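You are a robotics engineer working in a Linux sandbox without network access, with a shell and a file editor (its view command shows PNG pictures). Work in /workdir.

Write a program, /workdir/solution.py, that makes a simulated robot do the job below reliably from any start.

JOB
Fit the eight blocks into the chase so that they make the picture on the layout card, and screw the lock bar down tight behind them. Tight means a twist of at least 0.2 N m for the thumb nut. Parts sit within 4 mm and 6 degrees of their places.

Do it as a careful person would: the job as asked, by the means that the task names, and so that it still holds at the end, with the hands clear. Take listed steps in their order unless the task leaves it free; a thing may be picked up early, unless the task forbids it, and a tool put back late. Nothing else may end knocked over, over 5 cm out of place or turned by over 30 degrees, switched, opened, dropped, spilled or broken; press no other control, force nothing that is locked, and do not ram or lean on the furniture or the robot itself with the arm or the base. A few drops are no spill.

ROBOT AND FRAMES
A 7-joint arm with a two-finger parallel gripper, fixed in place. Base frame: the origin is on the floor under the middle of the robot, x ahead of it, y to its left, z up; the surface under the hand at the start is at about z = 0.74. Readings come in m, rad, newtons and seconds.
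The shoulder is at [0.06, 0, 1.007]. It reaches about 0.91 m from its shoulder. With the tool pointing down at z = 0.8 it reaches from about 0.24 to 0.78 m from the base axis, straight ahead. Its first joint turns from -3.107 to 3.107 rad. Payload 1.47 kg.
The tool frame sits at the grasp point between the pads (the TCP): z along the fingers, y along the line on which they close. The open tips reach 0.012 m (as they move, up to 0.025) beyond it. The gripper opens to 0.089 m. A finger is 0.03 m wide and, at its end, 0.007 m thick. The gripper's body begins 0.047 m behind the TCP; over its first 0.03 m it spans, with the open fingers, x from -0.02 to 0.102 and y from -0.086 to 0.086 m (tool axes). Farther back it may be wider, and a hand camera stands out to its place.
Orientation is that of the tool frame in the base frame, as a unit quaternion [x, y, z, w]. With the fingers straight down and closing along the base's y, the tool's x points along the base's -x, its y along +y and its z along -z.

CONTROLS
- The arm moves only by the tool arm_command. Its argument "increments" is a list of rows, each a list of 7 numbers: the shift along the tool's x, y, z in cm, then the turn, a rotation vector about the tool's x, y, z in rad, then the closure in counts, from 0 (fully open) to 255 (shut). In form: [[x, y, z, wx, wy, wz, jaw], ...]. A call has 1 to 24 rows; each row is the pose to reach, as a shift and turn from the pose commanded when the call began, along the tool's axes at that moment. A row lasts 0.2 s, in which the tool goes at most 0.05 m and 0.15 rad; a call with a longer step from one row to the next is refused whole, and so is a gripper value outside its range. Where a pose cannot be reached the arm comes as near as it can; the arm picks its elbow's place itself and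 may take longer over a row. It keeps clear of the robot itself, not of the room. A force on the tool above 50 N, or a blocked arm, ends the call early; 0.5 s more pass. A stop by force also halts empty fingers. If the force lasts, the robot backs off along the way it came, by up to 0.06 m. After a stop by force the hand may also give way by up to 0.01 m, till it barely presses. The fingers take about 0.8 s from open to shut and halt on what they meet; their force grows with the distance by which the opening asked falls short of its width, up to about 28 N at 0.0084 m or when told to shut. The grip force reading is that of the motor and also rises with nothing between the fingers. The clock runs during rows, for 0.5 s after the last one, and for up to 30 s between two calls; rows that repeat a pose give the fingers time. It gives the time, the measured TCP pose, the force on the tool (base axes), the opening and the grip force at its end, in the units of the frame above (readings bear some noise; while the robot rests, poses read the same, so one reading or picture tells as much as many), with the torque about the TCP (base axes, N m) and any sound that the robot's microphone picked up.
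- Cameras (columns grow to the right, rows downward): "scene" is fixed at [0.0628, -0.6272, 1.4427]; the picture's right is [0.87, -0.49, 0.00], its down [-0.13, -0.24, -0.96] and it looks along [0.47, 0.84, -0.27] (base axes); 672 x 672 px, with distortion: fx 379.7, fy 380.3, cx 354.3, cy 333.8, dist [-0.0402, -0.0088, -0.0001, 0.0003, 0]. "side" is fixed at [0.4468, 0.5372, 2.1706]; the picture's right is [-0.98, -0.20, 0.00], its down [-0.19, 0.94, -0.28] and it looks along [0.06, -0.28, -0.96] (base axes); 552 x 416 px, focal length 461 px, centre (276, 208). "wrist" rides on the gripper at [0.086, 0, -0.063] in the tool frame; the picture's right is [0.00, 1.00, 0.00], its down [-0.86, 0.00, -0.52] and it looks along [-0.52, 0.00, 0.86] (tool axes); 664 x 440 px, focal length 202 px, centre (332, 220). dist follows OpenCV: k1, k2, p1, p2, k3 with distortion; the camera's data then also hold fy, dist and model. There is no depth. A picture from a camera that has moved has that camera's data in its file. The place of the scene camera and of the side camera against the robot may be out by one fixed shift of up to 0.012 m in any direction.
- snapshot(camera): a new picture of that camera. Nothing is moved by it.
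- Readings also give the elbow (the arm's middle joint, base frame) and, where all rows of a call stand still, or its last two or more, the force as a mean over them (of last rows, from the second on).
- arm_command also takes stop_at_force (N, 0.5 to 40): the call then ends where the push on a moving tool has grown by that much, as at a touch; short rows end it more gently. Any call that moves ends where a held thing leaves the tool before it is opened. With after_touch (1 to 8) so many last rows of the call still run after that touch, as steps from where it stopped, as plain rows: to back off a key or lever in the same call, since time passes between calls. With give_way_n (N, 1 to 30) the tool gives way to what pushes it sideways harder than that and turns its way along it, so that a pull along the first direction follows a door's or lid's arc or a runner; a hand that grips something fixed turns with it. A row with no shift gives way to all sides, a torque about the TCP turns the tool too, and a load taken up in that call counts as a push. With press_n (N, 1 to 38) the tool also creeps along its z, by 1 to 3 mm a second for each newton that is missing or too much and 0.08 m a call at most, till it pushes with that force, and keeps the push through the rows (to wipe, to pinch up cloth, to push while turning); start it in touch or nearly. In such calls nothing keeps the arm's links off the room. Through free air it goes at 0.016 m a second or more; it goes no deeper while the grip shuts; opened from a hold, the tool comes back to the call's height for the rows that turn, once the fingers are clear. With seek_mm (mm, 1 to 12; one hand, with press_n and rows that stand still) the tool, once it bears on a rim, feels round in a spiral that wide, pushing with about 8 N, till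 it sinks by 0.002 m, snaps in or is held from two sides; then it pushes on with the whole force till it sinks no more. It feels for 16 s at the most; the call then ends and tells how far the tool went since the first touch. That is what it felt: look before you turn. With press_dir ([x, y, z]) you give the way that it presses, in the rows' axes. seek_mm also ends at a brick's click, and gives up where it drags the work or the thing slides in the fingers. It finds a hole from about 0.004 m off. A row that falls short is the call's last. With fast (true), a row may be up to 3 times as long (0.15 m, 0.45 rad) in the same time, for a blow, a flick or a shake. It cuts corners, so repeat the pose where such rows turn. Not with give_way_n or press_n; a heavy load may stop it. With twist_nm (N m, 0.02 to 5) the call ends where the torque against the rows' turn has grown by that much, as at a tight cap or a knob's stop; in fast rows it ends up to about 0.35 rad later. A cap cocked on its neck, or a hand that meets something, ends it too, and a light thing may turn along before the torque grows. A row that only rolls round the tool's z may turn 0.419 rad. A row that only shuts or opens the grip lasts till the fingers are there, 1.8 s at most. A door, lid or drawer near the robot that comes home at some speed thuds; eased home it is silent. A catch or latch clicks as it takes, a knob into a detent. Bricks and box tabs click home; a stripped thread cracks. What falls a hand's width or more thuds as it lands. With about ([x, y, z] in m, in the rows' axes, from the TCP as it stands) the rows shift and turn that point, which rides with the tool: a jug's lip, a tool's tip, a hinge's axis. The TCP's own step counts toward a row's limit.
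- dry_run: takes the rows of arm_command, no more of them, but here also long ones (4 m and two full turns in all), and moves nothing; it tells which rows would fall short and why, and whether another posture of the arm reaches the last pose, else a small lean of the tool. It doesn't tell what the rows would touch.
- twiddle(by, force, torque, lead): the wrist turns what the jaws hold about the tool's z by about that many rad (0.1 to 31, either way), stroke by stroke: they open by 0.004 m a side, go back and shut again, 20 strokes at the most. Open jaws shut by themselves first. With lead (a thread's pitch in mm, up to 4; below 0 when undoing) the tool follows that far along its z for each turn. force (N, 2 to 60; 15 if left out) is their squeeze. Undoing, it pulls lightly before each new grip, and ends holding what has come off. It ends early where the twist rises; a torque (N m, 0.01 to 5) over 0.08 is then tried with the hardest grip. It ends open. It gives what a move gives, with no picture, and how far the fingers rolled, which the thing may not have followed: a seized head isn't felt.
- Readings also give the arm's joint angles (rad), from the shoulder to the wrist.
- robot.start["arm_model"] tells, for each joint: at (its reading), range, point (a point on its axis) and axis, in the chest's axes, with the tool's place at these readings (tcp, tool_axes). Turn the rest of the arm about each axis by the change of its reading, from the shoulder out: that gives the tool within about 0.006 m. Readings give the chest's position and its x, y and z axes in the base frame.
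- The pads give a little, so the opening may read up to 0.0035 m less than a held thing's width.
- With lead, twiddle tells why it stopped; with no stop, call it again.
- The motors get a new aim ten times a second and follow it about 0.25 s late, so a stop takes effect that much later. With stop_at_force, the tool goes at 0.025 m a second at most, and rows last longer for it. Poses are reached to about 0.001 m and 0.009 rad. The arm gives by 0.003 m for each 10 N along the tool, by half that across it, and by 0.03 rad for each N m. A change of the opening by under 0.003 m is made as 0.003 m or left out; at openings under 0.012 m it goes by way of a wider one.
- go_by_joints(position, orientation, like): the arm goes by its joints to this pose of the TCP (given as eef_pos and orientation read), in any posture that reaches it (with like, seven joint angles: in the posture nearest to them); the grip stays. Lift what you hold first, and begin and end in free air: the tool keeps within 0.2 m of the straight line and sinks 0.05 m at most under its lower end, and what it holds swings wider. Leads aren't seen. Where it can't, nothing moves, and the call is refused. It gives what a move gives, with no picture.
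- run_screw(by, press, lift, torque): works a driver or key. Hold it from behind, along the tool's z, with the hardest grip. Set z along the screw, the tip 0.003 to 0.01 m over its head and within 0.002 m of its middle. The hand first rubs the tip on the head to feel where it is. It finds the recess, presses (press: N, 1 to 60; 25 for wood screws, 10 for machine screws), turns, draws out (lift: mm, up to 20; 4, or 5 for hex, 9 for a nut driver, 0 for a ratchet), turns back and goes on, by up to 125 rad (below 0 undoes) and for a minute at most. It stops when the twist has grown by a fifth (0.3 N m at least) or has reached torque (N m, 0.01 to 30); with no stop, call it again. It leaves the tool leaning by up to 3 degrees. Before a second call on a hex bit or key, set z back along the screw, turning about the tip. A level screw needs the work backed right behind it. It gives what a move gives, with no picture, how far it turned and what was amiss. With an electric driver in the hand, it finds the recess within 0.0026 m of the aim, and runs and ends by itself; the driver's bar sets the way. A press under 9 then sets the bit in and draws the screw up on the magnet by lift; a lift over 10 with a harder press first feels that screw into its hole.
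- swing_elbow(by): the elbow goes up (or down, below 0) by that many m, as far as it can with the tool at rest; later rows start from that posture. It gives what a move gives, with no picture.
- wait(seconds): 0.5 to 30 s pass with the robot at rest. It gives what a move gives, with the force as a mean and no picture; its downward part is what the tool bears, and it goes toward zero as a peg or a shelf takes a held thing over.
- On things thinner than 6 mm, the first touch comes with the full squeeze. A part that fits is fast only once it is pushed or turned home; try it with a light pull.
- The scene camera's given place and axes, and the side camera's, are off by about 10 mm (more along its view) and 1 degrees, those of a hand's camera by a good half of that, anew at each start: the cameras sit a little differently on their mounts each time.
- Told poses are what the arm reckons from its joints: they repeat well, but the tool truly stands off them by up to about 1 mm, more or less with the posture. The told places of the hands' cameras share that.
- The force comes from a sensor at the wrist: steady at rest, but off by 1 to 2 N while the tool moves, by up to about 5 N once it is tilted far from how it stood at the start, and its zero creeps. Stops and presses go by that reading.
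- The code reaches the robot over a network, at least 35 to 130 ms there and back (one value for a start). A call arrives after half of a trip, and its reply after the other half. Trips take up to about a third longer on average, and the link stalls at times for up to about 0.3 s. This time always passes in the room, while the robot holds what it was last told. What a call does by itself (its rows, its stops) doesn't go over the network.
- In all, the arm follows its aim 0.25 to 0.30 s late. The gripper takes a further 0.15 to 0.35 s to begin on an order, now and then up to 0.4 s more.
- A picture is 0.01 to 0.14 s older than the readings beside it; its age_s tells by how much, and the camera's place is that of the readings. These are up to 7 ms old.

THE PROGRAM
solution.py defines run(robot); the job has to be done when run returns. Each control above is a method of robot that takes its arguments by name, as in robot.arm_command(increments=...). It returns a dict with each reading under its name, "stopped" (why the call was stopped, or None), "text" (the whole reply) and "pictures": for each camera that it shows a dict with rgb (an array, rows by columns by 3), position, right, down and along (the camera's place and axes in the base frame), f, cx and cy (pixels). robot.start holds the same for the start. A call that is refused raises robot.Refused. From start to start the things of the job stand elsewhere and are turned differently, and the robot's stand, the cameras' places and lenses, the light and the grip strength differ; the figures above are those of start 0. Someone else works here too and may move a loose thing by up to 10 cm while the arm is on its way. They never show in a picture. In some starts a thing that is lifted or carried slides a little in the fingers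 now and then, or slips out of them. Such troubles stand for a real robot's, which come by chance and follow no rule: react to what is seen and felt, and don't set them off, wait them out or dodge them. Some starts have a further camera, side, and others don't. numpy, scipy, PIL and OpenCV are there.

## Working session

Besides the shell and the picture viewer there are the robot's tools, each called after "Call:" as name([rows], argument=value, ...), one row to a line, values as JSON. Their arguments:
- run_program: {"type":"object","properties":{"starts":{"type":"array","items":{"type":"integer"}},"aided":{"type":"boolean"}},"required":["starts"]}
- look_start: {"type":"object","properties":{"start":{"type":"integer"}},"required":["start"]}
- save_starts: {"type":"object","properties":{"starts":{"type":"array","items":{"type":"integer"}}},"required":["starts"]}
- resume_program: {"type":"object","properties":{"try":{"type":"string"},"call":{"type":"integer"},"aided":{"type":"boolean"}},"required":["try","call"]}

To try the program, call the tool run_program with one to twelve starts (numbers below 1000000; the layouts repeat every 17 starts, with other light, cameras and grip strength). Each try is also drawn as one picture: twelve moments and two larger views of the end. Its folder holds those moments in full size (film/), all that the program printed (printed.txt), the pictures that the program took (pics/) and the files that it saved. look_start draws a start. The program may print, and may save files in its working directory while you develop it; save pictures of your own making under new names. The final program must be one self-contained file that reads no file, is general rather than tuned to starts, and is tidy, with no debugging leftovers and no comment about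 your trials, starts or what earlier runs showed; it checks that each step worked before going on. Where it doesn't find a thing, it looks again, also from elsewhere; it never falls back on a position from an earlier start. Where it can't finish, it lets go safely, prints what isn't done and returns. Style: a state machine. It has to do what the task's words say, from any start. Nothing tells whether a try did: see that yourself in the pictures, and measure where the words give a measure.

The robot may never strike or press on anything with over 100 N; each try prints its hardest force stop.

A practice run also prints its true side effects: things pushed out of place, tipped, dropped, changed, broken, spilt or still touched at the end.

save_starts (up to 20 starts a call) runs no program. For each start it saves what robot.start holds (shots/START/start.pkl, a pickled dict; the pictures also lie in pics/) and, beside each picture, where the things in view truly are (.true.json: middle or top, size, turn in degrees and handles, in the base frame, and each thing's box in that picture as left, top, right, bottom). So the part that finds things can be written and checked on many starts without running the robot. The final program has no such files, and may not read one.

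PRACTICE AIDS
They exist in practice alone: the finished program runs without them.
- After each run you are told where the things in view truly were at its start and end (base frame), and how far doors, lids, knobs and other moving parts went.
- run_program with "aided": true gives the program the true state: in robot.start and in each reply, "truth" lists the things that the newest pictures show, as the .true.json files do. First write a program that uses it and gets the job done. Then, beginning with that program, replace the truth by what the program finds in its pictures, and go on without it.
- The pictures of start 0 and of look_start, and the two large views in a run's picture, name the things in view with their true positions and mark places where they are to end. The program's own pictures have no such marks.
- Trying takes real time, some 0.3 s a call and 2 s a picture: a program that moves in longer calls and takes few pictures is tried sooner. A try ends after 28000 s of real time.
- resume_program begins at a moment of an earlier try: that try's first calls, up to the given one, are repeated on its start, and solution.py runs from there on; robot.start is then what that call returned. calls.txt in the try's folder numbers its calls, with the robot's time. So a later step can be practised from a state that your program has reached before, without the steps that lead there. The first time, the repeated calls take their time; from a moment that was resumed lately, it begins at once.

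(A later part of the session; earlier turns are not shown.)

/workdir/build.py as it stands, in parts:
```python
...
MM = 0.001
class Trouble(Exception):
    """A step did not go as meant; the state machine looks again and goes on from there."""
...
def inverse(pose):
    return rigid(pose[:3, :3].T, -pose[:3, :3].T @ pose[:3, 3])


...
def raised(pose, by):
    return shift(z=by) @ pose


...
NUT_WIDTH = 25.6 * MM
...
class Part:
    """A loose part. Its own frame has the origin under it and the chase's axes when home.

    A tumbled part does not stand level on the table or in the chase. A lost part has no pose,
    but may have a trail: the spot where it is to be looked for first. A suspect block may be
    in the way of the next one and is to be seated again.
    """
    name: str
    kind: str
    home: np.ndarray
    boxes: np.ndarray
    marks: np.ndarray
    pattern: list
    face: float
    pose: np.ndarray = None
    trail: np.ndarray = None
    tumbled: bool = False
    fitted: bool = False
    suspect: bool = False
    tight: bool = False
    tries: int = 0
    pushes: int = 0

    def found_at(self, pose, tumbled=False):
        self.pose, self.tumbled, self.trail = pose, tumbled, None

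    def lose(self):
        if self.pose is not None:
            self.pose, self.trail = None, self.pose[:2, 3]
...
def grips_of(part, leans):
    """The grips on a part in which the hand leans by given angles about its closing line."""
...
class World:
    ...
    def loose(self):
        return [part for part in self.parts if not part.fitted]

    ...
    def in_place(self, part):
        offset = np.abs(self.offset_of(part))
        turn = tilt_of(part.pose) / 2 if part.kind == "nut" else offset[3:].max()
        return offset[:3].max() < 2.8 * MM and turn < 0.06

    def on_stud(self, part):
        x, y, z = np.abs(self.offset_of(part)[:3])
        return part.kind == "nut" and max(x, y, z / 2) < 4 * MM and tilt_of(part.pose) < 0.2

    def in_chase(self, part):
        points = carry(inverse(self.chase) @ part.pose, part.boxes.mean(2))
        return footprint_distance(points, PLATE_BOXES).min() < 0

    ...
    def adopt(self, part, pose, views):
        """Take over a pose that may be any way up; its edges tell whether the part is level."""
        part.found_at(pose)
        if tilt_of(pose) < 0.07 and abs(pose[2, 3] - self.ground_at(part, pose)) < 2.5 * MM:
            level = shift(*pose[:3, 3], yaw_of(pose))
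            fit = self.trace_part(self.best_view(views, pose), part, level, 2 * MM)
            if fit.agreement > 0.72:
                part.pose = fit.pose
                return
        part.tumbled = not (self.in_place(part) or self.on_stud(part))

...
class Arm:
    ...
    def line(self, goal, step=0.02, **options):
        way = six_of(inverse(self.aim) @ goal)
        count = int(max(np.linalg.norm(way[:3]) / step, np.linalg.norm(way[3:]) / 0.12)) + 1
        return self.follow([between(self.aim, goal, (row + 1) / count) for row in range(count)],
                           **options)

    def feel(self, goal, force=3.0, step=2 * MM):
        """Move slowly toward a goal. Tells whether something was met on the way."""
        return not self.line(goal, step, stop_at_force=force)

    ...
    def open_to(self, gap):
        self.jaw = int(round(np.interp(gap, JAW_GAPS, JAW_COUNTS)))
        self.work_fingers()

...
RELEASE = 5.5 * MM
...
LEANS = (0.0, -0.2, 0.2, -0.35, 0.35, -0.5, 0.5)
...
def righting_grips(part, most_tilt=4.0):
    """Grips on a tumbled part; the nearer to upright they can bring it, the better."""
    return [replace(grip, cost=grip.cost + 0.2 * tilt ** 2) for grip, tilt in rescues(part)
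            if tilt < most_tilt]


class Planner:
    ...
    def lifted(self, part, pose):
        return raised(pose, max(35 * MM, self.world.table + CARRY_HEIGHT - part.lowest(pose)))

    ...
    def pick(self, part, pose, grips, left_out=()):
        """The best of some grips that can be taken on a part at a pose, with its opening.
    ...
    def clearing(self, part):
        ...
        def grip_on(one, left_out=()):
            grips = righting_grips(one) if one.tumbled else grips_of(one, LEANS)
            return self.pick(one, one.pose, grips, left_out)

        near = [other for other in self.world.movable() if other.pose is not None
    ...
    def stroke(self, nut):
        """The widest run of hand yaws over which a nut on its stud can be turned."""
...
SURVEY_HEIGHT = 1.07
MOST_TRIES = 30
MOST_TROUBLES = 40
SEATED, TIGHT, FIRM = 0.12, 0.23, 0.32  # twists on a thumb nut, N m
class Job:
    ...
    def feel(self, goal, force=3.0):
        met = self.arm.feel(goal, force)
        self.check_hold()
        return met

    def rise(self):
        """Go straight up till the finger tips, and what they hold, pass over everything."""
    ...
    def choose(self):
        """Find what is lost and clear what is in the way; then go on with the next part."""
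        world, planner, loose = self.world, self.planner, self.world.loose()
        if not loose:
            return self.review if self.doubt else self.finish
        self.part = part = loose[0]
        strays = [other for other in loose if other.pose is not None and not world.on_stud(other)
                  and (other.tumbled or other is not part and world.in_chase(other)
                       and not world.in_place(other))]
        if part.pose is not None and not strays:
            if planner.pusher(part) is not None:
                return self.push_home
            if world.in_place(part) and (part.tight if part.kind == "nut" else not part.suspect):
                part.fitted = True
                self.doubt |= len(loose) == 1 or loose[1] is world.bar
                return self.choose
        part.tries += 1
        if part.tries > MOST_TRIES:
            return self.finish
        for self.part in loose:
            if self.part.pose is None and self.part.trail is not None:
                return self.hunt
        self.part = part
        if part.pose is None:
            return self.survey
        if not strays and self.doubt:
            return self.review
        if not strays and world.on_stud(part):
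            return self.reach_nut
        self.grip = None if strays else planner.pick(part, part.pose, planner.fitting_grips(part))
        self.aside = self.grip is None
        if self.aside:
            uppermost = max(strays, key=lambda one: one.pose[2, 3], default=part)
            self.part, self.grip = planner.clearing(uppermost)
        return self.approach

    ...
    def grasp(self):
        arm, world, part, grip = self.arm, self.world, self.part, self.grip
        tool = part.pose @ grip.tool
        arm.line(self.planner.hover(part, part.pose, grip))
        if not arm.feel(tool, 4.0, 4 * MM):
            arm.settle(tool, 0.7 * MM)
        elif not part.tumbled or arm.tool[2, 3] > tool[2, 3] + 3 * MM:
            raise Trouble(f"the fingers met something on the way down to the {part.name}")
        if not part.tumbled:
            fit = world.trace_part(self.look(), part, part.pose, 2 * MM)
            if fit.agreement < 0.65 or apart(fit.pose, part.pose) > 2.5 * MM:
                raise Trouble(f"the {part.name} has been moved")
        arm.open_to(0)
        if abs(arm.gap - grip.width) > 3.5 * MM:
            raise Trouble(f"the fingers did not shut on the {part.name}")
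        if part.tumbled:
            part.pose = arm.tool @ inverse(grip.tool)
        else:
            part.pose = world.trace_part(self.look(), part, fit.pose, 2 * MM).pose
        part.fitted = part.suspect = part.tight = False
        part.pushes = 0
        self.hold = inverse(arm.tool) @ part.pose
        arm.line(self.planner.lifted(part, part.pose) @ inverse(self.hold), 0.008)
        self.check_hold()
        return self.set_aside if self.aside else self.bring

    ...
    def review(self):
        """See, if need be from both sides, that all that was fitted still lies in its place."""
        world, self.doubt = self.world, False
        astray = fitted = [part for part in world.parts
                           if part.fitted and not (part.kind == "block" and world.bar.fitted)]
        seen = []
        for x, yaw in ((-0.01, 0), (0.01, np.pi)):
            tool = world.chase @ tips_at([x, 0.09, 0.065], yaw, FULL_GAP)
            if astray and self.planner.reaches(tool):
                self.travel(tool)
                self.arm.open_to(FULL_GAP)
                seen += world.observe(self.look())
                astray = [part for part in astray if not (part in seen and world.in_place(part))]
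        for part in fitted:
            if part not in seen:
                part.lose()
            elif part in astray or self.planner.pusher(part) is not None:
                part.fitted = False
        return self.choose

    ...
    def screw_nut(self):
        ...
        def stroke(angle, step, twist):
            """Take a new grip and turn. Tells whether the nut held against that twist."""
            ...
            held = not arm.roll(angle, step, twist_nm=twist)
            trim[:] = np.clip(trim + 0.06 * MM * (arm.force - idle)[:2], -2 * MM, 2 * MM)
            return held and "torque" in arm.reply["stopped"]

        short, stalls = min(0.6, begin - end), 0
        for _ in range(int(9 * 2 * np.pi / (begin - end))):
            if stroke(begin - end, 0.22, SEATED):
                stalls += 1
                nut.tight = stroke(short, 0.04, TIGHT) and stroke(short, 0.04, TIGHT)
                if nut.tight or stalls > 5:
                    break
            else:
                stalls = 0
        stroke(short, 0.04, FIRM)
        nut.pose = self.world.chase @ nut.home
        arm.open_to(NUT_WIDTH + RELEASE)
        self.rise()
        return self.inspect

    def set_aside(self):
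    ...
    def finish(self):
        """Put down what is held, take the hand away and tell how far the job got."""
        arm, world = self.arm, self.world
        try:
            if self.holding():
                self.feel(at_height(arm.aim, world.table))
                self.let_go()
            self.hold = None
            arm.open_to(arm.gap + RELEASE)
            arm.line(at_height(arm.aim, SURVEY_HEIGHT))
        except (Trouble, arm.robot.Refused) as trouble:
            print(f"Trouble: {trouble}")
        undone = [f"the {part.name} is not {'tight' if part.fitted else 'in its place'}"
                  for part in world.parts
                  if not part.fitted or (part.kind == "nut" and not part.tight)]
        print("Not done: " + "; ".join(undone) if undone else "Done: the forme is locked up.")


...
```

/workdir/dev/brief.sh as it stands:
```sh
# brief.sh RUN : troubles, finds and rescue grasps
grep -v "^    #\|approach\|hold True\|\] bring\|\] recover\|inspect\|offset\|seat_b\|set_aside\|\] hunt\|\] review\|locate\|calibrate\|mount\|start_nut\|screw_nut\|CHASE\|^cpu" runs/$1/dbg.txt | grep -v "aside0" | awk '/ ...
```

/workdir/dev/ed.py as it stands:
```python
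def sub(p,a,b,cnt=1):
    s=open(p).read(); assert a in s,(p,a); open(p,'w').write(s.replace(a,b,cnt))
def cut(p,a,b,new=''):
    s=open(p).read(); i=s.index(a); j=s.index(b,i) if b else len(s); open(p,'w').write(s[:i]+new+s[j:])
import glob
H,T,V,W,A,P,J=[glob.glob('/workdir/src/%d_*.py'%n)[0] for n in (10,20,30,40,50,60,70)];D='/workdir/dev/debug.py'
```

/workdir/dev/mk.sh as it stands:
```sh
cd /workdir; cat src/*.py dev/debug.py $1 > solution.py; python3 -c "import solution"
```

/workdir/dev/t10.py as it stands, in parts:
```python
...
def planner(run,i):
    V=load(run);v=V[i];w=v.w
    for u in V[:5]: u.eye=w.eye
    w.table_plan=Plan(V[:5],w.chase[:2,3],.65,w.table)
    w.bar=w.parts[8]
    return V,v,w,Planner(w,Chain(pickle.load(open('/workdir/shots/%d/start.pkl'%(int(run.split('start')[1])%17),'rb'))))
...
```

```bash
cd /workdir && cp -r src dev/src_v18 && cd dev && cat > e40.py <<'EOF'
from ed import *
sub(J,"MOST_TRIES = 30","MOST_TRIES = 60")
sub(J,"""        if not loose:
            return self.review if self.doubt else self.finish
""","""        if not loose:
            return self.finish
""")
sub(J,"""            if world.in_place(part) and (part.tight if part.kind == "nut" else not part.suspect):
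                part.fitted = True
                self.doubt |= len(loose) == 1 or loose[1] is world.bar
""","""            if world.in_place(part) and part.kind != "nut" and not part.suspect:
                part.fitted = True
                self.doubt |= loose[1] is world.bar
""")
sub(J,"""        if not strays and self.doubt:
            return self.review
        if not strays and world.on_stud(part):
""","""        if not strays and self.doubt and not world.bar.fitted:
            return self.review
        if not strays and world.on_stud(part) and not part.suspect:
""")
sub(J,"""        part.fitted = part.suspect = part.tight = False
        part.pushes = 0
        self.hold = inverse(arm.tool) @ part.pose
        arm.line(self.planner.lifted(part, part.pose) @ inverse(self.hold), 0.008)
""","""        part.fitted, part.suspect, part.pushes = False, False, 0
        self.hold = inverse(arm.tool) @ part.pose
        return self.lift

    def lift(self):
        \"\"\"Raise the part. In the chase it might be held fast, so it is tried with a light pull.\"\"\"
        arm, part = self.arm, self.part
        if self.world.in_chase(part) and self.feel(raised(arm.aim, 14 * MM), 7.0):
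            self.hold = None
            raise Trouble(f"the {part.name} is stuck")
        arm.line(self.planner.lifted(part, part.pose) @ inverse(self.hold), 0.008)
""")
sub(J,"""        \"\"\"See, if need be from both sides, that all that was fitted still lies in its place.\"\"\"
        world, self.doubt = self.world, False
        astray = fitted = [part for part in world.parts
                           if part.fitted and not (part.kind == "block" and world.bar.fitted)]
""","""        \"\"\"See, if need be from both sides, that the fitted blocks still lie in their places.\"\"\"
        world, self.doubt = self.world, False
        astray = fitted = [part for part in world.parts if part.fitted]
""")
sub(J,"""                nut.tight = stroke(short, 0.04, TIGHT) and stroke(short, 0.04, TIGHT)
                if nut.tight or stalls > 5:
""","""                nut.fitted = stroke(short, 0.04, TIGHT) and stroke(short, 0.04, TIGHT)
                if nut.fitted or stalls > 5:
""")
sub(J,"""        nut.pose = self.world.chase @ nut.home
        arm.open_to(NUT_WIDTH + RELEASE)
        self.rise()
        return self.inspect
""","""        nut.pose, nut.suspect = self.world.chase @ nut.home, not nut.fitted
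        arm.open_to(NUT_WIDTH + RELEASE)
        self.rise()
        if nut.suspect:
            raise Trouble(f"the {nut.name} did not come tight")
        return self.choose
""")
sub(J,"""        undone = [f"the {part.name} is not {'tight' if part.fitted else 'in its place'}"
                  for part in world.parts
                  if not part.fitted or (part.kind == "nut" and not part.tight)]
""","""        undone = [f"the {part.name} is not {'tight' if part.kind == 'nut' else 'in its place'}"
                  for part in world.loose()]
""")
sub(T,"    tight: bool = False\n","")
sub(T,"""A suspect block may be
    in the way of the next one and is to be seated again.""","""A suspect part seems to
    be in its place, but is to be taken up and seated again.""")
sub(P,"""            grips = righting_grips(one) if one.tumbled else grips_of(one, LEANS)
            return self.pick(one, one.pose, grips, left_out)
""","""            plain = not one.tumbled and self.pick(one, one.pose, grips_of(one, LEANS), left_out)
            return plain or self.pick(one, one.pose, righting_grips(one), left_out)
""")
EOF
python3 e40.py && cd .. && grep -n "\.tight" src/*.py dev/debug.py dev/drop*.py; cat dev/drop3.py; sh dev/mk.sh; cat src/45_tumble.py
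```

```text
# ---- practice: bar and nuts first, each let fall from a tilted hand
_mp = make_parts
def make_parts():
    p = _mp(); return p[8:] + p[:8]
_choose = Job.choose
def choose(s):
    return s.finish if all(p.fitted for p in s.world.parts[:3]) else _choose(s)
Job.choose = choose
_follow = Arm.follow; _D = dict(done={}, rng=None)
def follow(s, poses, **o):
    j = _S['job']
    if _S['state'] == 'bring' and j.hold is not None and len(poses) > 4 and _D['done'].get(j.part.name, 0) < 3:
        if _D['rng'] is None: _D['rng'] = np.random.default_rng(int(abs(j.world.eye.mount[0, 3]) * 1e7))
        _D['done'][j.part.name] = _D['done'].get(j.part.name, 0) + 1; _S['state'] = 'drop'
        k = _D['rng'].choice(len(poses) - 1)
        _follow(s, poses[:k] + [between(poses[max(k - 1, 0)], poses[k], _D['rng'].random())])
        t = raised(s.aim, .015) @ nudge([0, 0, 0, *_D['rng'].uniform(-.5, .5, 2), 0]) if _D['done'][j.part.name] > 1 else s.aim
        if j.world.room(t, s.gap, [j.part], carry(j.hold, j.part.corners)) > .008 and j.planner.reaches(t): s.line(t)
        s.open_to(j.grip.width + .008); s.line(raised(s.aim, .03)); s.open_to(0); print('    DROP')
        return False
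    return _follow(s, poses, **o)
Arm.follow = follow


# --------------------------------------------------------------------------- tumbled parts

def surface_weights():
    """How well each paint suits each surface; on a part, another part's paint counts half."""
    return np.float32([[1 if paint in paints else 0.5 * (paints != BARE and paint not in BARE)
                        for paints in SURFACES.values()] for paint in PAINTS])


class Clues:
    """How much better each surface explains each pixel of a view than the known things do."""

    def __init__(self, view, world):
        self.view = view
        suits = paint_shares(view.raw * view.eye.gains) @ surface_weights()
        pixels = np.stack(np.meshgrid(*map(np.arange, view.size)), -1)
        camera = view.pose[:3, 3]
        rays = np.dstack([(pixels - view.centre) / view.focal, np.ones(pixels.shape[:2])])
        rays = rays @ view.pose[:3, :3].T
        self.depth = (world.table - camera[2]) / np.minimum(rays[..., 2], -0.01)
        usable = (view.open_pixels([world.card_body()])
                  * world.on_table((camera + self.depth[..., None] * rays)[..., :2]))
        known = suits[..., 0].copy()
        for part in [None] + [part for part in world.parts if part.pose is not None]:
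            body = (part.pose, part.boxes) if part else (world.chase, CHASE_BOXES)
            depth = np.full(known.shape, np.inf)
            covered = view.open_pixels([body]) < usable
            depth[covered] = view.hits(camera + rays[covered], [body])
            front = depth < self.depth
            self.depth[front] = depth[front]
            if part and front.any():
                skin, _, surfaces = skin_of(part, 2 * MM)
                spots = carry(inverse(part.pose), camera + depth[front, None] * rays[front])
                known[front] = suits[front, surfaces[cKDTree(skin).query(spots)[1]]]
        self.gains = np.float32((suits - known[..., None]) * usable[..., None])
        self.usable = usable
        self.blurred = lru_cache(maxsize=None)(
            lambda blur: cv2.GaussianBlur(self.gains, (0, 0), blur))

    def unexplained(self, points):
        """How much the view lacks at some points, and whether it shows them at all."""
        column, row = np.clip(np.rint(self.view.project(points)), 0, self.view.size - 1).T
        pixel = row.astype(int), column.astype(int)
        return self.gains.max(-1)[pixel], self.usable[pixel]

    def support(self, turns, origins, skin, blur):
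        """For each of many poses of a skin: the gain in pixels that it would bring."""
        view, (points, areas, surfaces) = self.view, skin
        camera = inverse(view.pose)
        turns, origins = np.float32(camera[:3, :3] @ turns), np.float32(carry(camera, origins))
        x, y, depth = (turns @ points.T + origins[..., None]).transpose(1, 0, 2)
        scale = np.float32(view.focal) / np.maximum(depth, 0.02)
        facing = -np.einsum("mi,mij->mj", origins, turns) @ areas.T - np.sum(areas * points, 1)
        column, row = (np.clip(way * scale + np.float32(middle + 0.5), 0, size - 1).astype(int)
                       for way, middle, size in zip((x, y), view.centre, view.size))
        pixel = row * view.size[0] + column
        size = np.maximum(facing, 0) * scale ** 3 * (depth < self.depth.take(pixel) + 3 * MM)
        gains = self.blurred(blur).take(pixel * len(SURFACES) + surfaces)
        return np.sum(size * gains, 1) / view.focal


def likely_spots(world, clues, middle, half):
    """Points in space, each with the weight of the sign that a lost part lies there."""
    line = np.arange(-half, half, 4 * MM)
    points = np.stack(np.meshgrid(middle[0] + line, middle[1] + line,
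                                  world.table + np.array([12, 22, 33, 45]) * MM), -1)
    lack, shown = np.sum([one.unexplained(points.reshape(-1, 3)) for one in clues], 0)
    sign = cv2.blur((lack / (shown + 0.3)).reshape(points.shape[:3]), (5, 5))
    return points.reshape(-1, 3), sign.ravel()


class Tumble:
    """Finds how a part lies, in any pose, by trying very many against the clues of some views."""
    HALF = 0.11

    def __init__(self, world, part, clues, middle):
        self.world, self.part, self.clues, self.middle = world, part, clues, middle
        self.chance = np.random.default_rng(part.tries)
        self.centre = skin_of(part, 5 * MM)[0].mean(0)
        line = np.arange(-self.HALF, self.HALF, MM)
        self.ground = world.heights(middle + np.stack(np.meshgrid(line, line, indexing="ij"), -1))

    def rest(self, turns, centres):
        """Raise centres till the part sinks into nothing."""
        points = (self.part.corners - self.centre) @ turns.transpose(0, 2, 1)
        cell = (points[..., :2] + centres[:, None, :2] - self.middle + self.HALF) / MM
        cell = np.clip(np.rint(cell).astype(int), 0, len(self.ground) - 1)
        least = (self.ground[cell[..., 0], cell[..., 1]] - points[..., 2]).max(1)
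        return np.c_[centres[:, :2], np.maximum(centres[:, 2], least)]

    def scores(self, turns, centres, spacing, blur):
        """The gain of each pose; as things come to rest low, height counts against it."""
        skin, origins = skin_of(self.part, spacing), centres - turns @ self.centre
        gain = np.concatenate([
            sum(one.support(turns[first:first + 200], origins[first:first + 200], skin, blur)
                for one in self.clues) for first in range(0, len(turns), 200)])
        return gain * np.exp((self.world.table - centres[:, 2]) / 0.15)

    def guesses(self, count):
        spots, sign = likely_spots(self.world, self.clues, self.middle, 0.06)
        odds = np.maximum(sign, 1e-3) ** 5
        centres = spots[self.chance.choice(len(spots), count, p=odds / odds.sum())]
        side, yaw = self.chance.uniform(-np.pi, np.pi, (2, count))
        tilt = self.chance.choice(np.radians([0, 15, 30, 45, 70, 90, 90, 125, 180]), count)
        side = np.where(tilt > 1.5, np.round(side / (np.pi / 4)) * np.pi / 4, side)
        turns = Rotation.from_euler("zxz", np.c_[side, tilt, yaw]).as_matrix()
        return turns, self.rest(turns, centres * [1, 1, 0])

    def climb(self, turns, centres, step, brood, *look):
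        """Let each pose give way to the best of some poses near it."""
        count = len(turns)
        moves = self.chance.normal(0, step, (count, brood, 6))
        moves *= self.chance.random(moves.shape) < 0.5
        moves[:, 0] = 0
        moves = moves.reshape(-1, 6)
        lever = np.std(self.part.corners, 0)
        lever = np.sqrt(np.sum(lever ** 2) - lever ** 2)
        turns = turns.repeat(brood, 0) @ Rotation.from_rotvec(moves[:, 3:] / lever).as_matrix()
        centres = centres.repeat(brood, 0) + moves[:, :3]
        centres[1::2, 2] = 0
        centres = self.rest(turns, centres)
        scores = self.scores(turns, centres, *look)
        best = np.arange(count) * brood + scores.reshape(count, brood).argmax(1)
        return turns[best], centres[best], scores[best]

    def twins(self, turn, centre):
        """A pose and its half turns: they may share an outline and differ only in a detail."""
        hub = self.part.boxes[0].mean(1) - self.centre
        turns = turn * np.array([[1, 1, 1], [1, -1, -1], [-1, 1, -1], [-1, -1, 1]])[:, None]
        centres = self.rest(turns, centre + (turn - turns) @ hub)
        return [rigid(one, middle - one @ self.centre) for one, middle in zip(turns, centres)]

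    def true_gain(self, pose):
        """The gain of a pose, without the patches that the part itself hides."""
        skin, gain = skin_of(self.part, 2 * MM), 0.0
        for one in self.clues:
            shown = one.view.hits(carry(pose, skin[0]), [(pose, self.part.boxes)]) > 0.99
            gain += one.support(pose[None, :3, :3], pose[None, :3, 3],
                                [column[shown] for column in skin], 0.7)[0]
        return gain

    def solve(self):
        """The best pose's gain, that gain as a share of the part's image, and the pose."""
        turns, centres = self.guesses(6000)
        scores = self.scores(turns, centres, 7 * MM, 3.0)
        for keep, step, brood, spacing, blur in ((200, 4, 6, 7, 3.0), (50, 2.5, 12, 5, 2.0),
                                                 (12, 1.3, 30, 3, 1.0), (3, 0.6, 60, 2, 0.7)):
            best = np.argsort(-scores)[:keep]
            turns, centres = turns[best], centres[best]
            for _ in range(10):
                turns, centres, scores = self.climb(turns, centres, step * MM, brood,
                                                    spacing * MM, blur)
        best = np.argmax(scores)
        area = np.linalg.norm(skin_of(self.part, 5 * MM)[1], axis=1).sum() / 4
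        size = sum(area * one.view.focal ** 2 / np.sum((one.view.pose[:3, 3] - centres[best]) ** 2)
                   for one in self.clues)
        poses = self.twins(turns[best], centres[best])
        pose = max(poses, key=self.true_gain) if self.part.kind == "bar" else poses[0]
        return scores[best], scores[best] / size, pose
```

```bash
cd /workdir/dev && cat > e41.py <<'EOF'
from ed import *
sub(W,"part.tumbled = not (self.in_place(part) or self.on_stud(part))","part.tumbled = part.suspect or not (self.in_place(part) or self.on_stud(part))")
EOF
python3 e41.py && cd .. && sh dev/mk.sh && cat dev/tr.py && ls runs | tail -3
```

```text
# tr.py RUN first last : true offsets (x,y,yaw) of parts in the chase at each view, shown when they change
from lib import *
run=sys.argv[1];V=load(run);w=V[-1].w;last={}
for i in range(int(sys.argv[2]),min(len(V),int(sys.argv[3]))):
    v=V[i];out=[]
    for t in v.truth or []:
        for p in w.parts[:9]:
            if p.name==t['name']:
                o=carry(inverse(w.chase@p.home),t['centre'])*1e3;o=np.round([o[0],o[1],o[2]-11.8,np.degrees(wrap(np.radians(t['yaw'])-yaw_of(w.chase)))],1)
                if np.abs(o[:3]).max()<20 and np.abs(o-last.get(p.name,99)).max()>.35: last[p.name]=o;out.append(p.name.split()[0]+str(o.tolist()).replace(' ',''))
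    if out: print(i,v.tag,(v.l['part'] or '').split()[0],'|',*out)
020_start22
020_start24
020_start33
```

Call:
run_program(starts=[0,2,4,5,6,7,8,9], aided=true)

```text
start 0: the program ran to its end; ended at 1112 s after 891 calls; force stops 0; side effects: none; picture: runs/021_start0/film.png
truly, at the start (base frame, m): hook block middle [0.611, 0.019, 0.752], turned 33.0 degrees; large square block middle [0.249, 0.435, 0.752], turned 43.0 degrees; zigzag block middle [0.636, 0.189, 0.752], turned 7.0 degrees; branch block middle [0.318, 0.321, 0.752], turned 92.0 degrees; long block middle [0.334, 0.568, 0.752], turned 135.0 degrees; corner block middle [0.396, 0.442, 0.752], turned 124.0 degrees; short block middle [0.593, 0.106, 0.752], turned -62.0 degrees; small square block middle [0.736, 0.133, 0.752], turned -120.0 degrees; lock bar middle [0.819, -0.151, 0.757], turned 135.0 degrees; thumb nut middle [0.45, 0.557, 0.751], turned 94.0 degrees; thumb nut middle [0.23, 0.544, 0.751], turned 162.0 degrees; layout card middle [0.733, 0.392, 0.873], turned -54.0 degrees
truly, at the end (base frame, m): hook block middle [0.526, 0.324, 0.762], turned -48.0 degrees; large square block middle [0.57, 0.276, 0.762], turned -48.0 degrees; zigzag block middle [0.507, 0.307, 0.762], turned -48.0 degrees; branch block middle [0.523, 0.251, 0.762], turned -48.0 degrees; long block middle [0.478, 0.282, 0.762], turned -48.0 degrees; corner block middle [0.513, 0.225, 0.762], turned -48.0 degrees; short block middle [0.45, 0.275, 0.762], turned -48.0 degrees; small square block middle [0.476, 0.246, 0.762], turned -48.0 degrees; lock bar middle [0.577, 0.337, 0.767], turned -48.0 degrees; thumb nut middle [0.551, 0.372, 0.773], turned -1.0 degrees; thumb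 nut middle [0.61, 0.306, 0.773], turned 41.0 degrees; layout card middle [0.733, 0.392, 0.873], turned -54.0 degrees
Done: the forme is locked up.
cpu 33 views 75

start 2: the program ran to its end; ended at 972 s after 732 calls; force stops 0; side effects: none; picture: runs/021_start2/film.png
truly, at the start (base frame, m): hook block middle [0.574, 0.033, 0.752], turned -149.0 degrees; large square block middle [0.131, 0.481, 0.752], turned 44.0 degrees; zigzag block middle [0.599, 0.227, 0.752], turned 162.0 degrees; branch block middle [0.244, 0.365, 0.752], turned -46.0 degrees; long block middle [0.268, 0.563, 0.752], turned 8.0 degrees; corner block middle [0.335, 0.489, 0.752], turned 168.0 degrees; short block middle [0.496, 0.126, 0.752], turned -153.0 degrees; small square block middle [0.668, 0.15, 0.752], turned 52.0 degrees; lock bar middle [0.733, 0.069, 0.757], turned 124.0 degrees; thumb nut middle [0.348, 0.393, 0.751], turned 13.0 degrees; thumb nut middle [0.357, 0.6, 0.751], turned -168.0 degrees
truly, at the end (base frame, m): hook block middle [0.419, 0.335, 0.762], turned -44.0 degrees; large square block middle [0.466, 0.29, 0.762], turned -44.0 degrees; zigzag block middle [0.401, 0.317, 0.762], turned -44.0 degrees; branch block middle [0.421, 0.262, 0.762], turned -44.0 degrees; long block middle [0.374, 0.29, 0.762], turned -44.0 degrees; corner block middle [0.412, 0.235, 0.762], turned -44.0 degrees; short block middle [0.346, 0.281, 0.762], turned -44.0 degrees; small square block middle [0.374, 0.254, 0.762], turned -44.0 degrees; lock bar middle [0.47, 0.35, 0.767], turned -45.0 degrees; thumb nut middle [0.441, 0.384, 0.773], turned -74.0 degrees; thumb nut middle [0.504, 0.322, 0.773], turned 78.0 degrees; layout card middle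 [0.641, 0.455, 0.873], turned -39.0 degrees
Done: the forme is locked up.
cpu 27 views 68

start 4: the program ran to its end; ended at 981 s after 794 calls; force stops 0; side effects: none; picture: runs/021_start4/film.png
truly, at the start (base frame, m): hook block middle [0.597, 0.047, 0.752], turned 59.0 degrees; large square block middle [0.227, 0.489, 0.752], turned -143.0 degrees; zigzag block middle [0.704, 0.29, 0.752], turned 63.0 degrees; branch block middle [0.333, 0.322, 0.752], turned -66.0 degrees; long block middle [0.342, 0.533, 0.752], turned 40.0 degrees; corner block middle [0.414, 0.464, 0.752], turned -176.0 degrees; short block middle [0.483, 0.149, 0.752], turned 177.0 degrees; small square block middle [0.548, 0.183, 0.752], turned 11.0 degrees; lock bar middle [0.698, -0.015, 0.757], turned 56.0 degrees; thumb nut middle [0.179, 0.674, 0.751], turned -132.0 degrees; thumb nut middle [0.303, 0.626, 0.751], turned -23.0 degrees
truly, at the end (base frame, m): hook block middle [0.494, 0.389, 0.762], turned -50.0 degrees; large square block middle [0.537, 0.341, 0.762], turned -50.0 degrees; zigzag block middle [0.474, 0.373, 0.762], turned -50.0 degrees; branch block middle [0.489, 0.317, 0.762], turned -50.0 degrees; long block middle [0.444, 0.349, 0.762], turned -50.0 degrees; corner block middle [0.477, 0.29, 0.762], turned -50.0 degrees; short block middle [0.416, 0.342, 0.762], turned -50.0 degrees; small square block middle [0.441, 0.313, 0.762], turned -50.0 degrees; lock bar middle [0.545, 0.399, 0.767], turned -50.0 degrees; thumb nut middle [0.52, 0.436, 0.773], turned 101.0 degrees; thumb nut middle [0.577, 0.369, 0.773], turned -151.0 degrees; layout card middle [0.629, 0.626, 0.873], turned -35.0 degrees
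Done: the forme is locked up.
cpu 26 views 66

start 5: the program ran to its end; ended at 1056 s after 789 calls; force stops 0; side effects: none; picture: runs/021_start5/film.png
truly, at the start (base frame, m): hook block middle [0.547, -0.234, 0.752], turned 63.0 degrees; large square block middle [0.424, 0.438, 0.752], turned 25.0 degrees; zigzag block middle [0.672, -0.008, 0.752], turned 43.0 degrees; branch block middle [0.474, 0.262, 0.752], turned -86.0 degrees; long block middle [0.627, 0.417, 0.752], turned 164.0 degrees; corner block middle [0.68, 0.292, 0.752], turned 120.0 degrees; short block middle [0.477, -0.031, 0.752], turned 169.0 degrees; small square block middle [0.629, -0.145, 0.752], turned -177.0 degrees; lock bar middle [0.669, -0.319, 0.757], turned 37.0 degrees; thumb nut middle [0.553, 0.601, 0.751], turned 136.0 degrees; thumb nut middle [0.361, 0.42, 0.751], turned -98.0 degrees
truly, at the end (base frame, m): hook block middle [0.587, 0.149, 0.762], turned -80.0 degrees; large square block middle [0.6, 0.086, 0.762], turned -80.0 degrees; zigzag block middle [0.562, 0.145, 0.762], turned -80.0 degrees; branch block middle [0.546, 0.089, 0.762], turned -79.0 degrees; long block middle [0.524, 0.139, 0.762], turned -80.0 degrees; corner block middle [0.524, 0.072, 0.762], turned -79.0 degrees; short block middle [0.497, 0.147, 0.762], turned -80.0 degrees; small square block middle [0.503, 0.109, 0.762], turned -80.0 degrees; lock bar middle [0.637, 0.132, 0.767], turned -80.0 degrees; thumb nut middle [0.633, 0.176, 0.773], turned 9.0 degrees; thumb nut middle [0.649, 0.09, 0.773], turned 121.0 degrees; layout card middle [0.871, 0.21, 0.873], turned -75.0 degrees
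Done: the forme is locked up.
cpu 32 views 79

start 6: the program ran to its end; ended at 1277 s after 993 calls; force stops 0; side effects: none; picture: runs/021_start6/film.png
truly, at the start (base frame, m): hook block middle [0.567, 0.07, 0.752], turned 89.0 degrees; large square block middle [0.16, 0.534, 0.752], turned 51.0 degrees; zigzag block middle [0.531, 0.27, 0.752], turned 46.0 degrees; branch block middle [0.205, 0.434, 0.752], turned -29.0 degrees; long block middle [0.311, 0.629, 0.752], turned 134.0 degrees; corner block middle [0.348, 0.473, 0.752], turned 156.0 degrees; short block middle [0.423, 0.137, 0.752], turned 134.0 degrees; small square block middle [0.648, 0.137, 0.752], turned 64.0 degrees; lock bar middle [0.704, -0.015, 0.757], turned 106.0 degrees; thumb nut middle [0.197, 0.629, 0.751], turned 51.0 degrees; thumb nut middle [0.24, 0.774, 0.751], turned 172.0 degrees
truly, at the end (base frame, m): hook block middle [0.438, 0.405, 0.762], turned -50.0 degrees; large square block middle [0.481, 0.356, 0.762], turned -50.0 degrees; zigzag block middle [0.419, 0.388, 0.762], turned -50.0 degrees; branch block middle [0.433, 0.332, 0.762], turned -50.0 degrees; long block middle [0.388, 0.365, 0.762], turned -50.0 degrees; corner block middle [0.421, 0.306, 0.762], turned -50.0 degrees; short block middle [0.361, 0.358, 0.762], turned -50.0 degrees; small square block middle [0.385, 0.329, 0.762], turned -50.0 degrees; lock bar middle [0.49, 0.415, 0.767], turned -50.0 degrees; thumb nut middle [0.522, 0.384, 0.773], turned 52.0 degrees; thumb nut middle [0.465, 0.451, 0.773], turned 44.0 degrees; layout card middle [0.565, 0.554, 0.873], turned -55.0 degrees
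Done: the forme is locked up.
cpu 51 views 107

start 7: the program ran to its end; ended at 998 s after 781 calls; force stops 0; side effects: none; picture: runs/021_start7/film.png
truly, at the start (base frame, m): hook block middle [0.294, -0.481, 0.752], turned 46.0 degrees; large square block middle [0.414, 0.144, 0.752], turned -27.0 degrees; zigzag block middle [0.532, -0.379, 0.752], turned -37.0 degrees; branch block middle [0.349, 0.043, 0.752], turned -71.0 degrees; long block middle [0.514, 0.052, 0.752], turned 152.0 degrees; corner block middle [0.488, -0.043, 0.752], turned -71.0 degrees; short block middle [0.376, -0.36, 0.752], turned 152.0 degrees; small square block middle [0.408, -0.435, 0.752], turned -51.0 degrees; lock bar middle [0.348, -0.608, 0.757], turned 9.0 degrees; thumb nut middle [0.575, -0.173, 0.751], turned 42.0 degrees; thumb nut middle [0.589, 0.335, 0.751], turned 60.0 degrees
truly, at the end (base frame, m): hook block middle [0.485, -0.157, 0.762], turned -97.0 degrees; large square block middle [0.479, -0.221, 0.762], turned -97.0 degrees; zigzag block middle [0.46, -0.154, 0.762], turned -97.0 degrees; branch block middle [0.428, -0.202, 0.762], turned -97.0 degrees; long block middle [0.421, -0.148, 0.762], turned -97.0 degrees; corner block middle [0.401, -0.212, 0.762], turned -97.0 degrees; short block middle [0.398, -0.132, 0.762], turned -97.0 degrees; small square block middle [0.393, -0.17, 0.762], turned -97.0 degrees; lock bar middle [0.528, -0.188, 0.767], turned -97.0 degrees; thumb nut middle [0.527, -0.232, 0.773], turned -51.0 degrees; thumb nut middle [0.537, -0.144, 0.773], turned -64.0 degrees; layout card middle [0.778, -0.285, 0.873], turned -114.0 degrees
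Done: the forme is locked up.
cpu 28 views 67

start 8: the program ran to its end; ended at 1068 s after 767 calls; force stops 0; side effects: none; picture: runs/021_start8/film.png
truly, at the start (base frame, m): hook block middle [0.643, -0.048, 0.752], turned 16.0 degrees; large square block middle [0.257, 0.404, 0.752], turned 118.0 degrees; zigzag block middle [0.736, 0.16, 0.752], turned 55.0 degrees; branch block middle [0.382, 0.367, 0.752], turned -155.0 degrees; long block middle [0.466, 0.426, 0.752], turned -156.0 degrees; corner block middle [0.567, 0.446, 0.752], turned 128.0 degrees; short block middle [0.65, 0.12, 0.752], turned 9.0 degrees; small square block middle [0.718, 0.034, 0.752], turned 128.0 degrees; lock bar middle [0.76, -0.112, 0.757], turned 105.0 degrees; thumb nut middle [0.654, 0.429, 0.751], turned 27.0 degrees; thumb nut middle [0.666, 0.33, 0.751], turned 52.0 degrees
truly, at the end (base frame, m): hook block middle [0.565, 0.256, 0.762], turned -55.0 degrees; large square block middle [0.602, 0.204, 0.762], turned -55.0 degrees; zigzag block middle [0.544, 0.242, 0.762], turned -55.0 degrees; branch block middle [0.552, 0.185, 0.762], turned -55.0 degrees; long block middle [0.512, 0.221, 0.762], turned -55.0 degrees; corner block middle [0.539, 0.16, 0.762], turned -55.0 degrees; short block middle [0.483, 0.217, 0.762], turned -55.0 degrees; small square block middle [0.505, 0.185, 0.762], turned -55.0 degrees; lock bar middle [0.617, 0.262, 0.767], turned -55.0 degrees; thumb nut middle [0.596, 0.301, 0.773], turned -95.0 degrees; thumb nut middle [0.646, 0.228, 0.773], turned -43.0 degrees; layout card middle [0.793, 0.467, 0.873], turned -58.0 degrees
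Done: the forme is locked up.
cpu 34 views 76

start 9: the program ran to its end; ended at 1108 s after 882 calls; force stops 0; side effects: none; picture: runs/021_start9/film.png
truly, at the start (base frame, m): hook block middle [0.636, 0.074, 0.752], turned 20.0 degrees; large square block middle [0.171, 0.435, 0.752], turned 148.0 degrees; zigzag block middle [0.631, 0.328, 0.752], turned 39.0 degrees; branch block middle [0.295, 0.417, 0.752], turned -74.0 degrees; long block middle [0.263, 0.61, 0.752], turned -103.0 degrees; corner block middle [0.378, 0.555, 0.752], turned 145.0 degrees; short block middle [0.453, 0.17, 0.752], turned -164.0 degrees; small square block middle [0.672, 0.191, 0.752], turned 81.0 degrees; lock bar middle [0.851, 0.071, 0.757], turned -103.0 degrees; thumb nut middle [0.461, 0.556, 0.751], turned 33.0 degrees; thumb nut middle [0.401, 0.713, 0.751], turned 8.0 degrees
truly, at the end (base frame, m): hook block middle [0.462, 0.382, 0.762], turned -41.0 degrees; large square block middle [0.512, 0.339, 0.762], turned -41.0 degrees; zigzag block middle [0.445, 0.363, 0.762], turned -41.0 degrees; branch block middle [0.468, 0.309, 0.762], turned -41.0 degrees; long block middle [0.419, 0.334, 0.762], turned -41.0 degrees; corner block middle [0.46, 0.281, 0.762], turned -41.0 degrees; short block middle [0.393, 0.324, 0.762], turned -41.0 degrees; small square block middle [0.421, 0.298, 0.762], turned -41.0 degrees; lock bar middle [0.511, 0.399, 0.767], turned -41.0 degrees; thumb nut middle [0.548, 0.374, 0.773], turned -70.0 degrees; thumb nut middle [0.482, 0.432, 0.773], turned -97.0 degrees; layout card middle [0.738, 0.469, 0.873], turned -41.0 degrees
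Done: the forme is locked up.
cpu 35 views 78
```

```bash
cd /workdir && for r in runs/021_*; do echo "== $r  pushes $(grep -c '\] push_home' $r/dbg.txt) asides $(grep -c '\] set_aside' $r/dbg.txt)"; sh dev/brief.sh $(basename $r) 120 | grep -v push_home; done
```

```text
== runs/021_start0  pushes 4 asides 1
[559s #478 v59] grasp lock bar w12 tumbled0 [ 8 -0 42] y[0 1 0.] lean -20 tilt 20
[1108s #889 v75] finish right 
Done: the forme is locked up.
== runs/021_start2  pushes 4 asides 0
[968s #730 v68] finish right 
Done: the forme is locked up.
== runs/021_start4  pushes 1 asides 0
[976s #792 v66] finish right 
Done: the forme is locked up.
== runs/021_start5  pushes 1 asides 1
Trouble: the large square has been moved
 tumble large square share 0.90 tilt 1 [473 399 750] true [473 400 752.] 0 @[-292 35 -9]
[556s #437 v68] grasp left w26 tumbled0 [-4 -7 31] y[ 0 -0 0 ] lean -20 tilt 20
[1051s #787 v79] finish right 
Done: the forme is locked up.
== runs/021_start6  pushes 2 asides 3
Trouble: the short is not where it was put
 tumble short share 0.57 tilt 2 [360 358 761] true [361 359 762.] 0 @[-40 13 1 ]
Trouble: the small square slipped out of the fingers
 tumble small square share 0.67 tilt 1 [616 171 751 ] true [616 172 752.] 0 @[267 89 -9]
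Trouble: the hook slipped out of the fingers
 tumble hook share 0.82 tilt 1 [545 256 751] true [545 257 752.] 0 @[156 89 -9]
[658s #559 v81] grasp left w26 tumbled0 [-2 -8 31] y[ 1 -0 0 ] lean -20 tilt 20
Trouble: the right slipped out of the fingers
 tumble right share 0.69 tilt 72 [273 618 750] true [273 619 751.] 71 @[-290 103 -2]
[960s #770 v96] grasp right w23 tumbled1 [23 -3 11] y[0 0 1.] lean -75 tilt 19
 hold False change [0 0 0 0 0 0.]
 tumble right share 0.64 tilt 89 [286 573 752] true [286 573 753.] 90 @[-262 88 2]
[1019s #808 v102] grasp right w25 tumbled1 [20 0 29] y[ 0 -1 -0.] lean 45 tilt 44
[1273s #991 v107] finish right 
Done: the forme is locked up.
== runs/021_start7  pushes 1 asides 0
[993s #779 v67] finish right 
Done: the forme is locked up.
== runs/021_start8  pushes 2 asides 1
 tumble short share 0.46 tilt 1 [608 82 751] true [608 83 752.] 0 @[142 39 -9]
[569s #431 v65] grasp left w26 tumbled0 [-2 -4 32] y[ 0 -0 0 ] lean -11 tilt 11
[1063s #765 v76] finish right 
Done: the forme is locked up.
== runs/021_start9  pushes 1 asides 3
[340s #288 v41] grasp large square w52 tumbled0 [ 0 -0 35 ] y[-1 0 0.] lean -0 tilt 0
[523s #447 v58] grasp lock bar w30 tumbled0 [-0 -8 42] y[ 1 -0 0.] lean -20 tilt 20
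[602s #514 v67] grasp left w26 tumbled0 [ 8 -0 31] y[0 1 0.] lean -20 tilt 20
[1103s #880 v78] finish right 
Done: the forme is locked up.
```

```bash
cd /workdir/dev && python3 tr.py 021_start0 0 80; python3 tr.py 021_start9 0 80; grep -h "offset" ../runs/021_start[245]/dbg.txt | awk '{$1="";print}' | tr -s ' ' | paste - - - - | cut -c1-190
```

```text
14 inspect short | short[1.5,-0.3,0.4,0.0]
19 inspect small | short[0.1,-0.3,0.4,0.0] small[0.0,-0.4,0.4,0.0]
24 inspect corner | corner[0.7,0.7,0.4,0.0]
25 inspect corner | corner[0.7,-0.7,0.4,0.0]
30 inspect long | long[1.7,18.3,0.4,0.0]
31 inspect long | long[2.0,-0.8,0.4,0.0] corner[1.4,0.1,0.4,0.0]
36 inspect branch | branch[1.7,0.3,0.4,0.0] long[0.6,-0.9,0.4,0.0]
41 inspect zigzag | zigzag[-0.1,-0.2,0.4,0.0] branch[1.8,-1.1,0.4,1.0]
46 inspect large | large[0.8,0.6,0.4,0.0] zigzag[-0.1,-0.2,0.4,1.0] branch[1.8,-1.1,0.4,0.0]
51 inspect hook | hook[0.4,19.1,0.4,0.0] large[0.8,0.6,0.4,-1.0] zigzag[1.3,-0.2,0.4,-1.0]
52 inspect hook | hook[1.5,-2.1,0.4,0.0] zigzag[1.4,-1.6,0.4,0.0]
55 inspect large | large[1.6,-1.5,0.4,0.0]
66 inspect lock | lock[-0.1,-4.7,5.4,0.0]
14 inspect short | short[-0.3,1.0,0.4,-0.6]
19 inspect small | short[-0.3,1.0,0.4,0.4] small[-1.1,-0.0,0.4,0.4]
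24 inspect corner | corner[-0.2,0.8,0.4,0.4]
29 inspect long | long[-1.0,0.4,0.4,0.4]
34 inspect branch | branch[0.3,1.1,0.4,0.4] corner[0.4,0.0,0.4,0.4]
39 inspect zigzag | zigzag[-0.7,0.4,0.4,0.4] branch[0.9,0.3,0.4,0.4] long[-0.4,-0.3,0.4,0.4] corner[1.2,0.7,0.4,0.4]
48 inspect large | large[-0.3,-0.0,0.4,0.4] corner[0.4,0.0,0.4,0.4]
53 inspect hook | hook[-0.1,17.5,0.4,0.4] large[0.3,-0.8,0.4,-0.6] zigzag[-0.0,-0.4,0.4,0.4]
54 inspect hook | hook[0.2,-0.9,0.4,0.4] large[1.1,-0.1,0.4,0.4]
65 inspect lock | lock[-0.3,-4.9,5.4,0.4]
 [ 0.3 1.2 0.1 0. 0. -0.4]	 [ 0.1 0.1 0. 0. 0. -0.4]	 [-0.9 0.8 -0. 0. 0. -0.1]	 [-0.4 -0. 0. 0. 0. 0.1]
 [ 0.7 1.2 0.3 0. 0. -0.1]	 [ 0.1 0.1 0.1 0. 0. -0.2]	 [-0.6 -0.9 -0.1 0. 0. -0.1]	 [ 0.5 -0.3 -0.2 0. 0. -0.2]
 [-0.3 0.1 -0.1 0. 0. 0.3]	 [ 0.2 -1.2 -0.1 0. 0. 0.1]	 [-0.6 17.7 0.1 0. 0. -0.1]	 [ 0. -1.5 0.3 0. 0. -0.5]
 [ 0.6 0.7 -0. 0. 0. -0.2]	 [ 0.2 0.3 0.1 0. 0. -0.1]	 [-0.9 -0.2 -0.1 0. 0. -0.5]	 [-0. 0.6 0.1 0. 0. -0.1]
 [ 0.5 -0.5 -0.1 0. 0. 0. ]	 [-0.1 -0.6 -0.3 0. 0. 0.1]	 [-0.4 -0.7 0.1 0. 0. -0.2]	 [-0.3 -1. -0.1 0. 0. 0.2]
 [-0.8 18.7 0.1 0. 0. -0.5]	 [ 0.2 -1.5 0.3 0. 0. -0.5]	 [ 0.7 -0.2 -0.1 0. 0. 0.2]	 [-0.3 0.1 0.1 0. 0. 0. ]
 [-0.4 -0. 0. 0. 0. 0. ]	 [-0. 0. 0.2 0. 0. -0.1]	 [-0.9 -0.7 -0.2 0. 0. 0.1]	 [-0.9 -0.6 -0.3 0. 0. -0. ]
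 [ 0.6 -1.1 0.1 0. 0. -0.1]	 [ 0.3 -0.2 0. 0. 0. -0.1]	 [-0.3 17. 0.3 0. 0. -0.8]	 [ 0.7 -1.4 0.3 0. 0. -0.5]
 [0.3 0.7 0. 0. 0. 0. ]			
```

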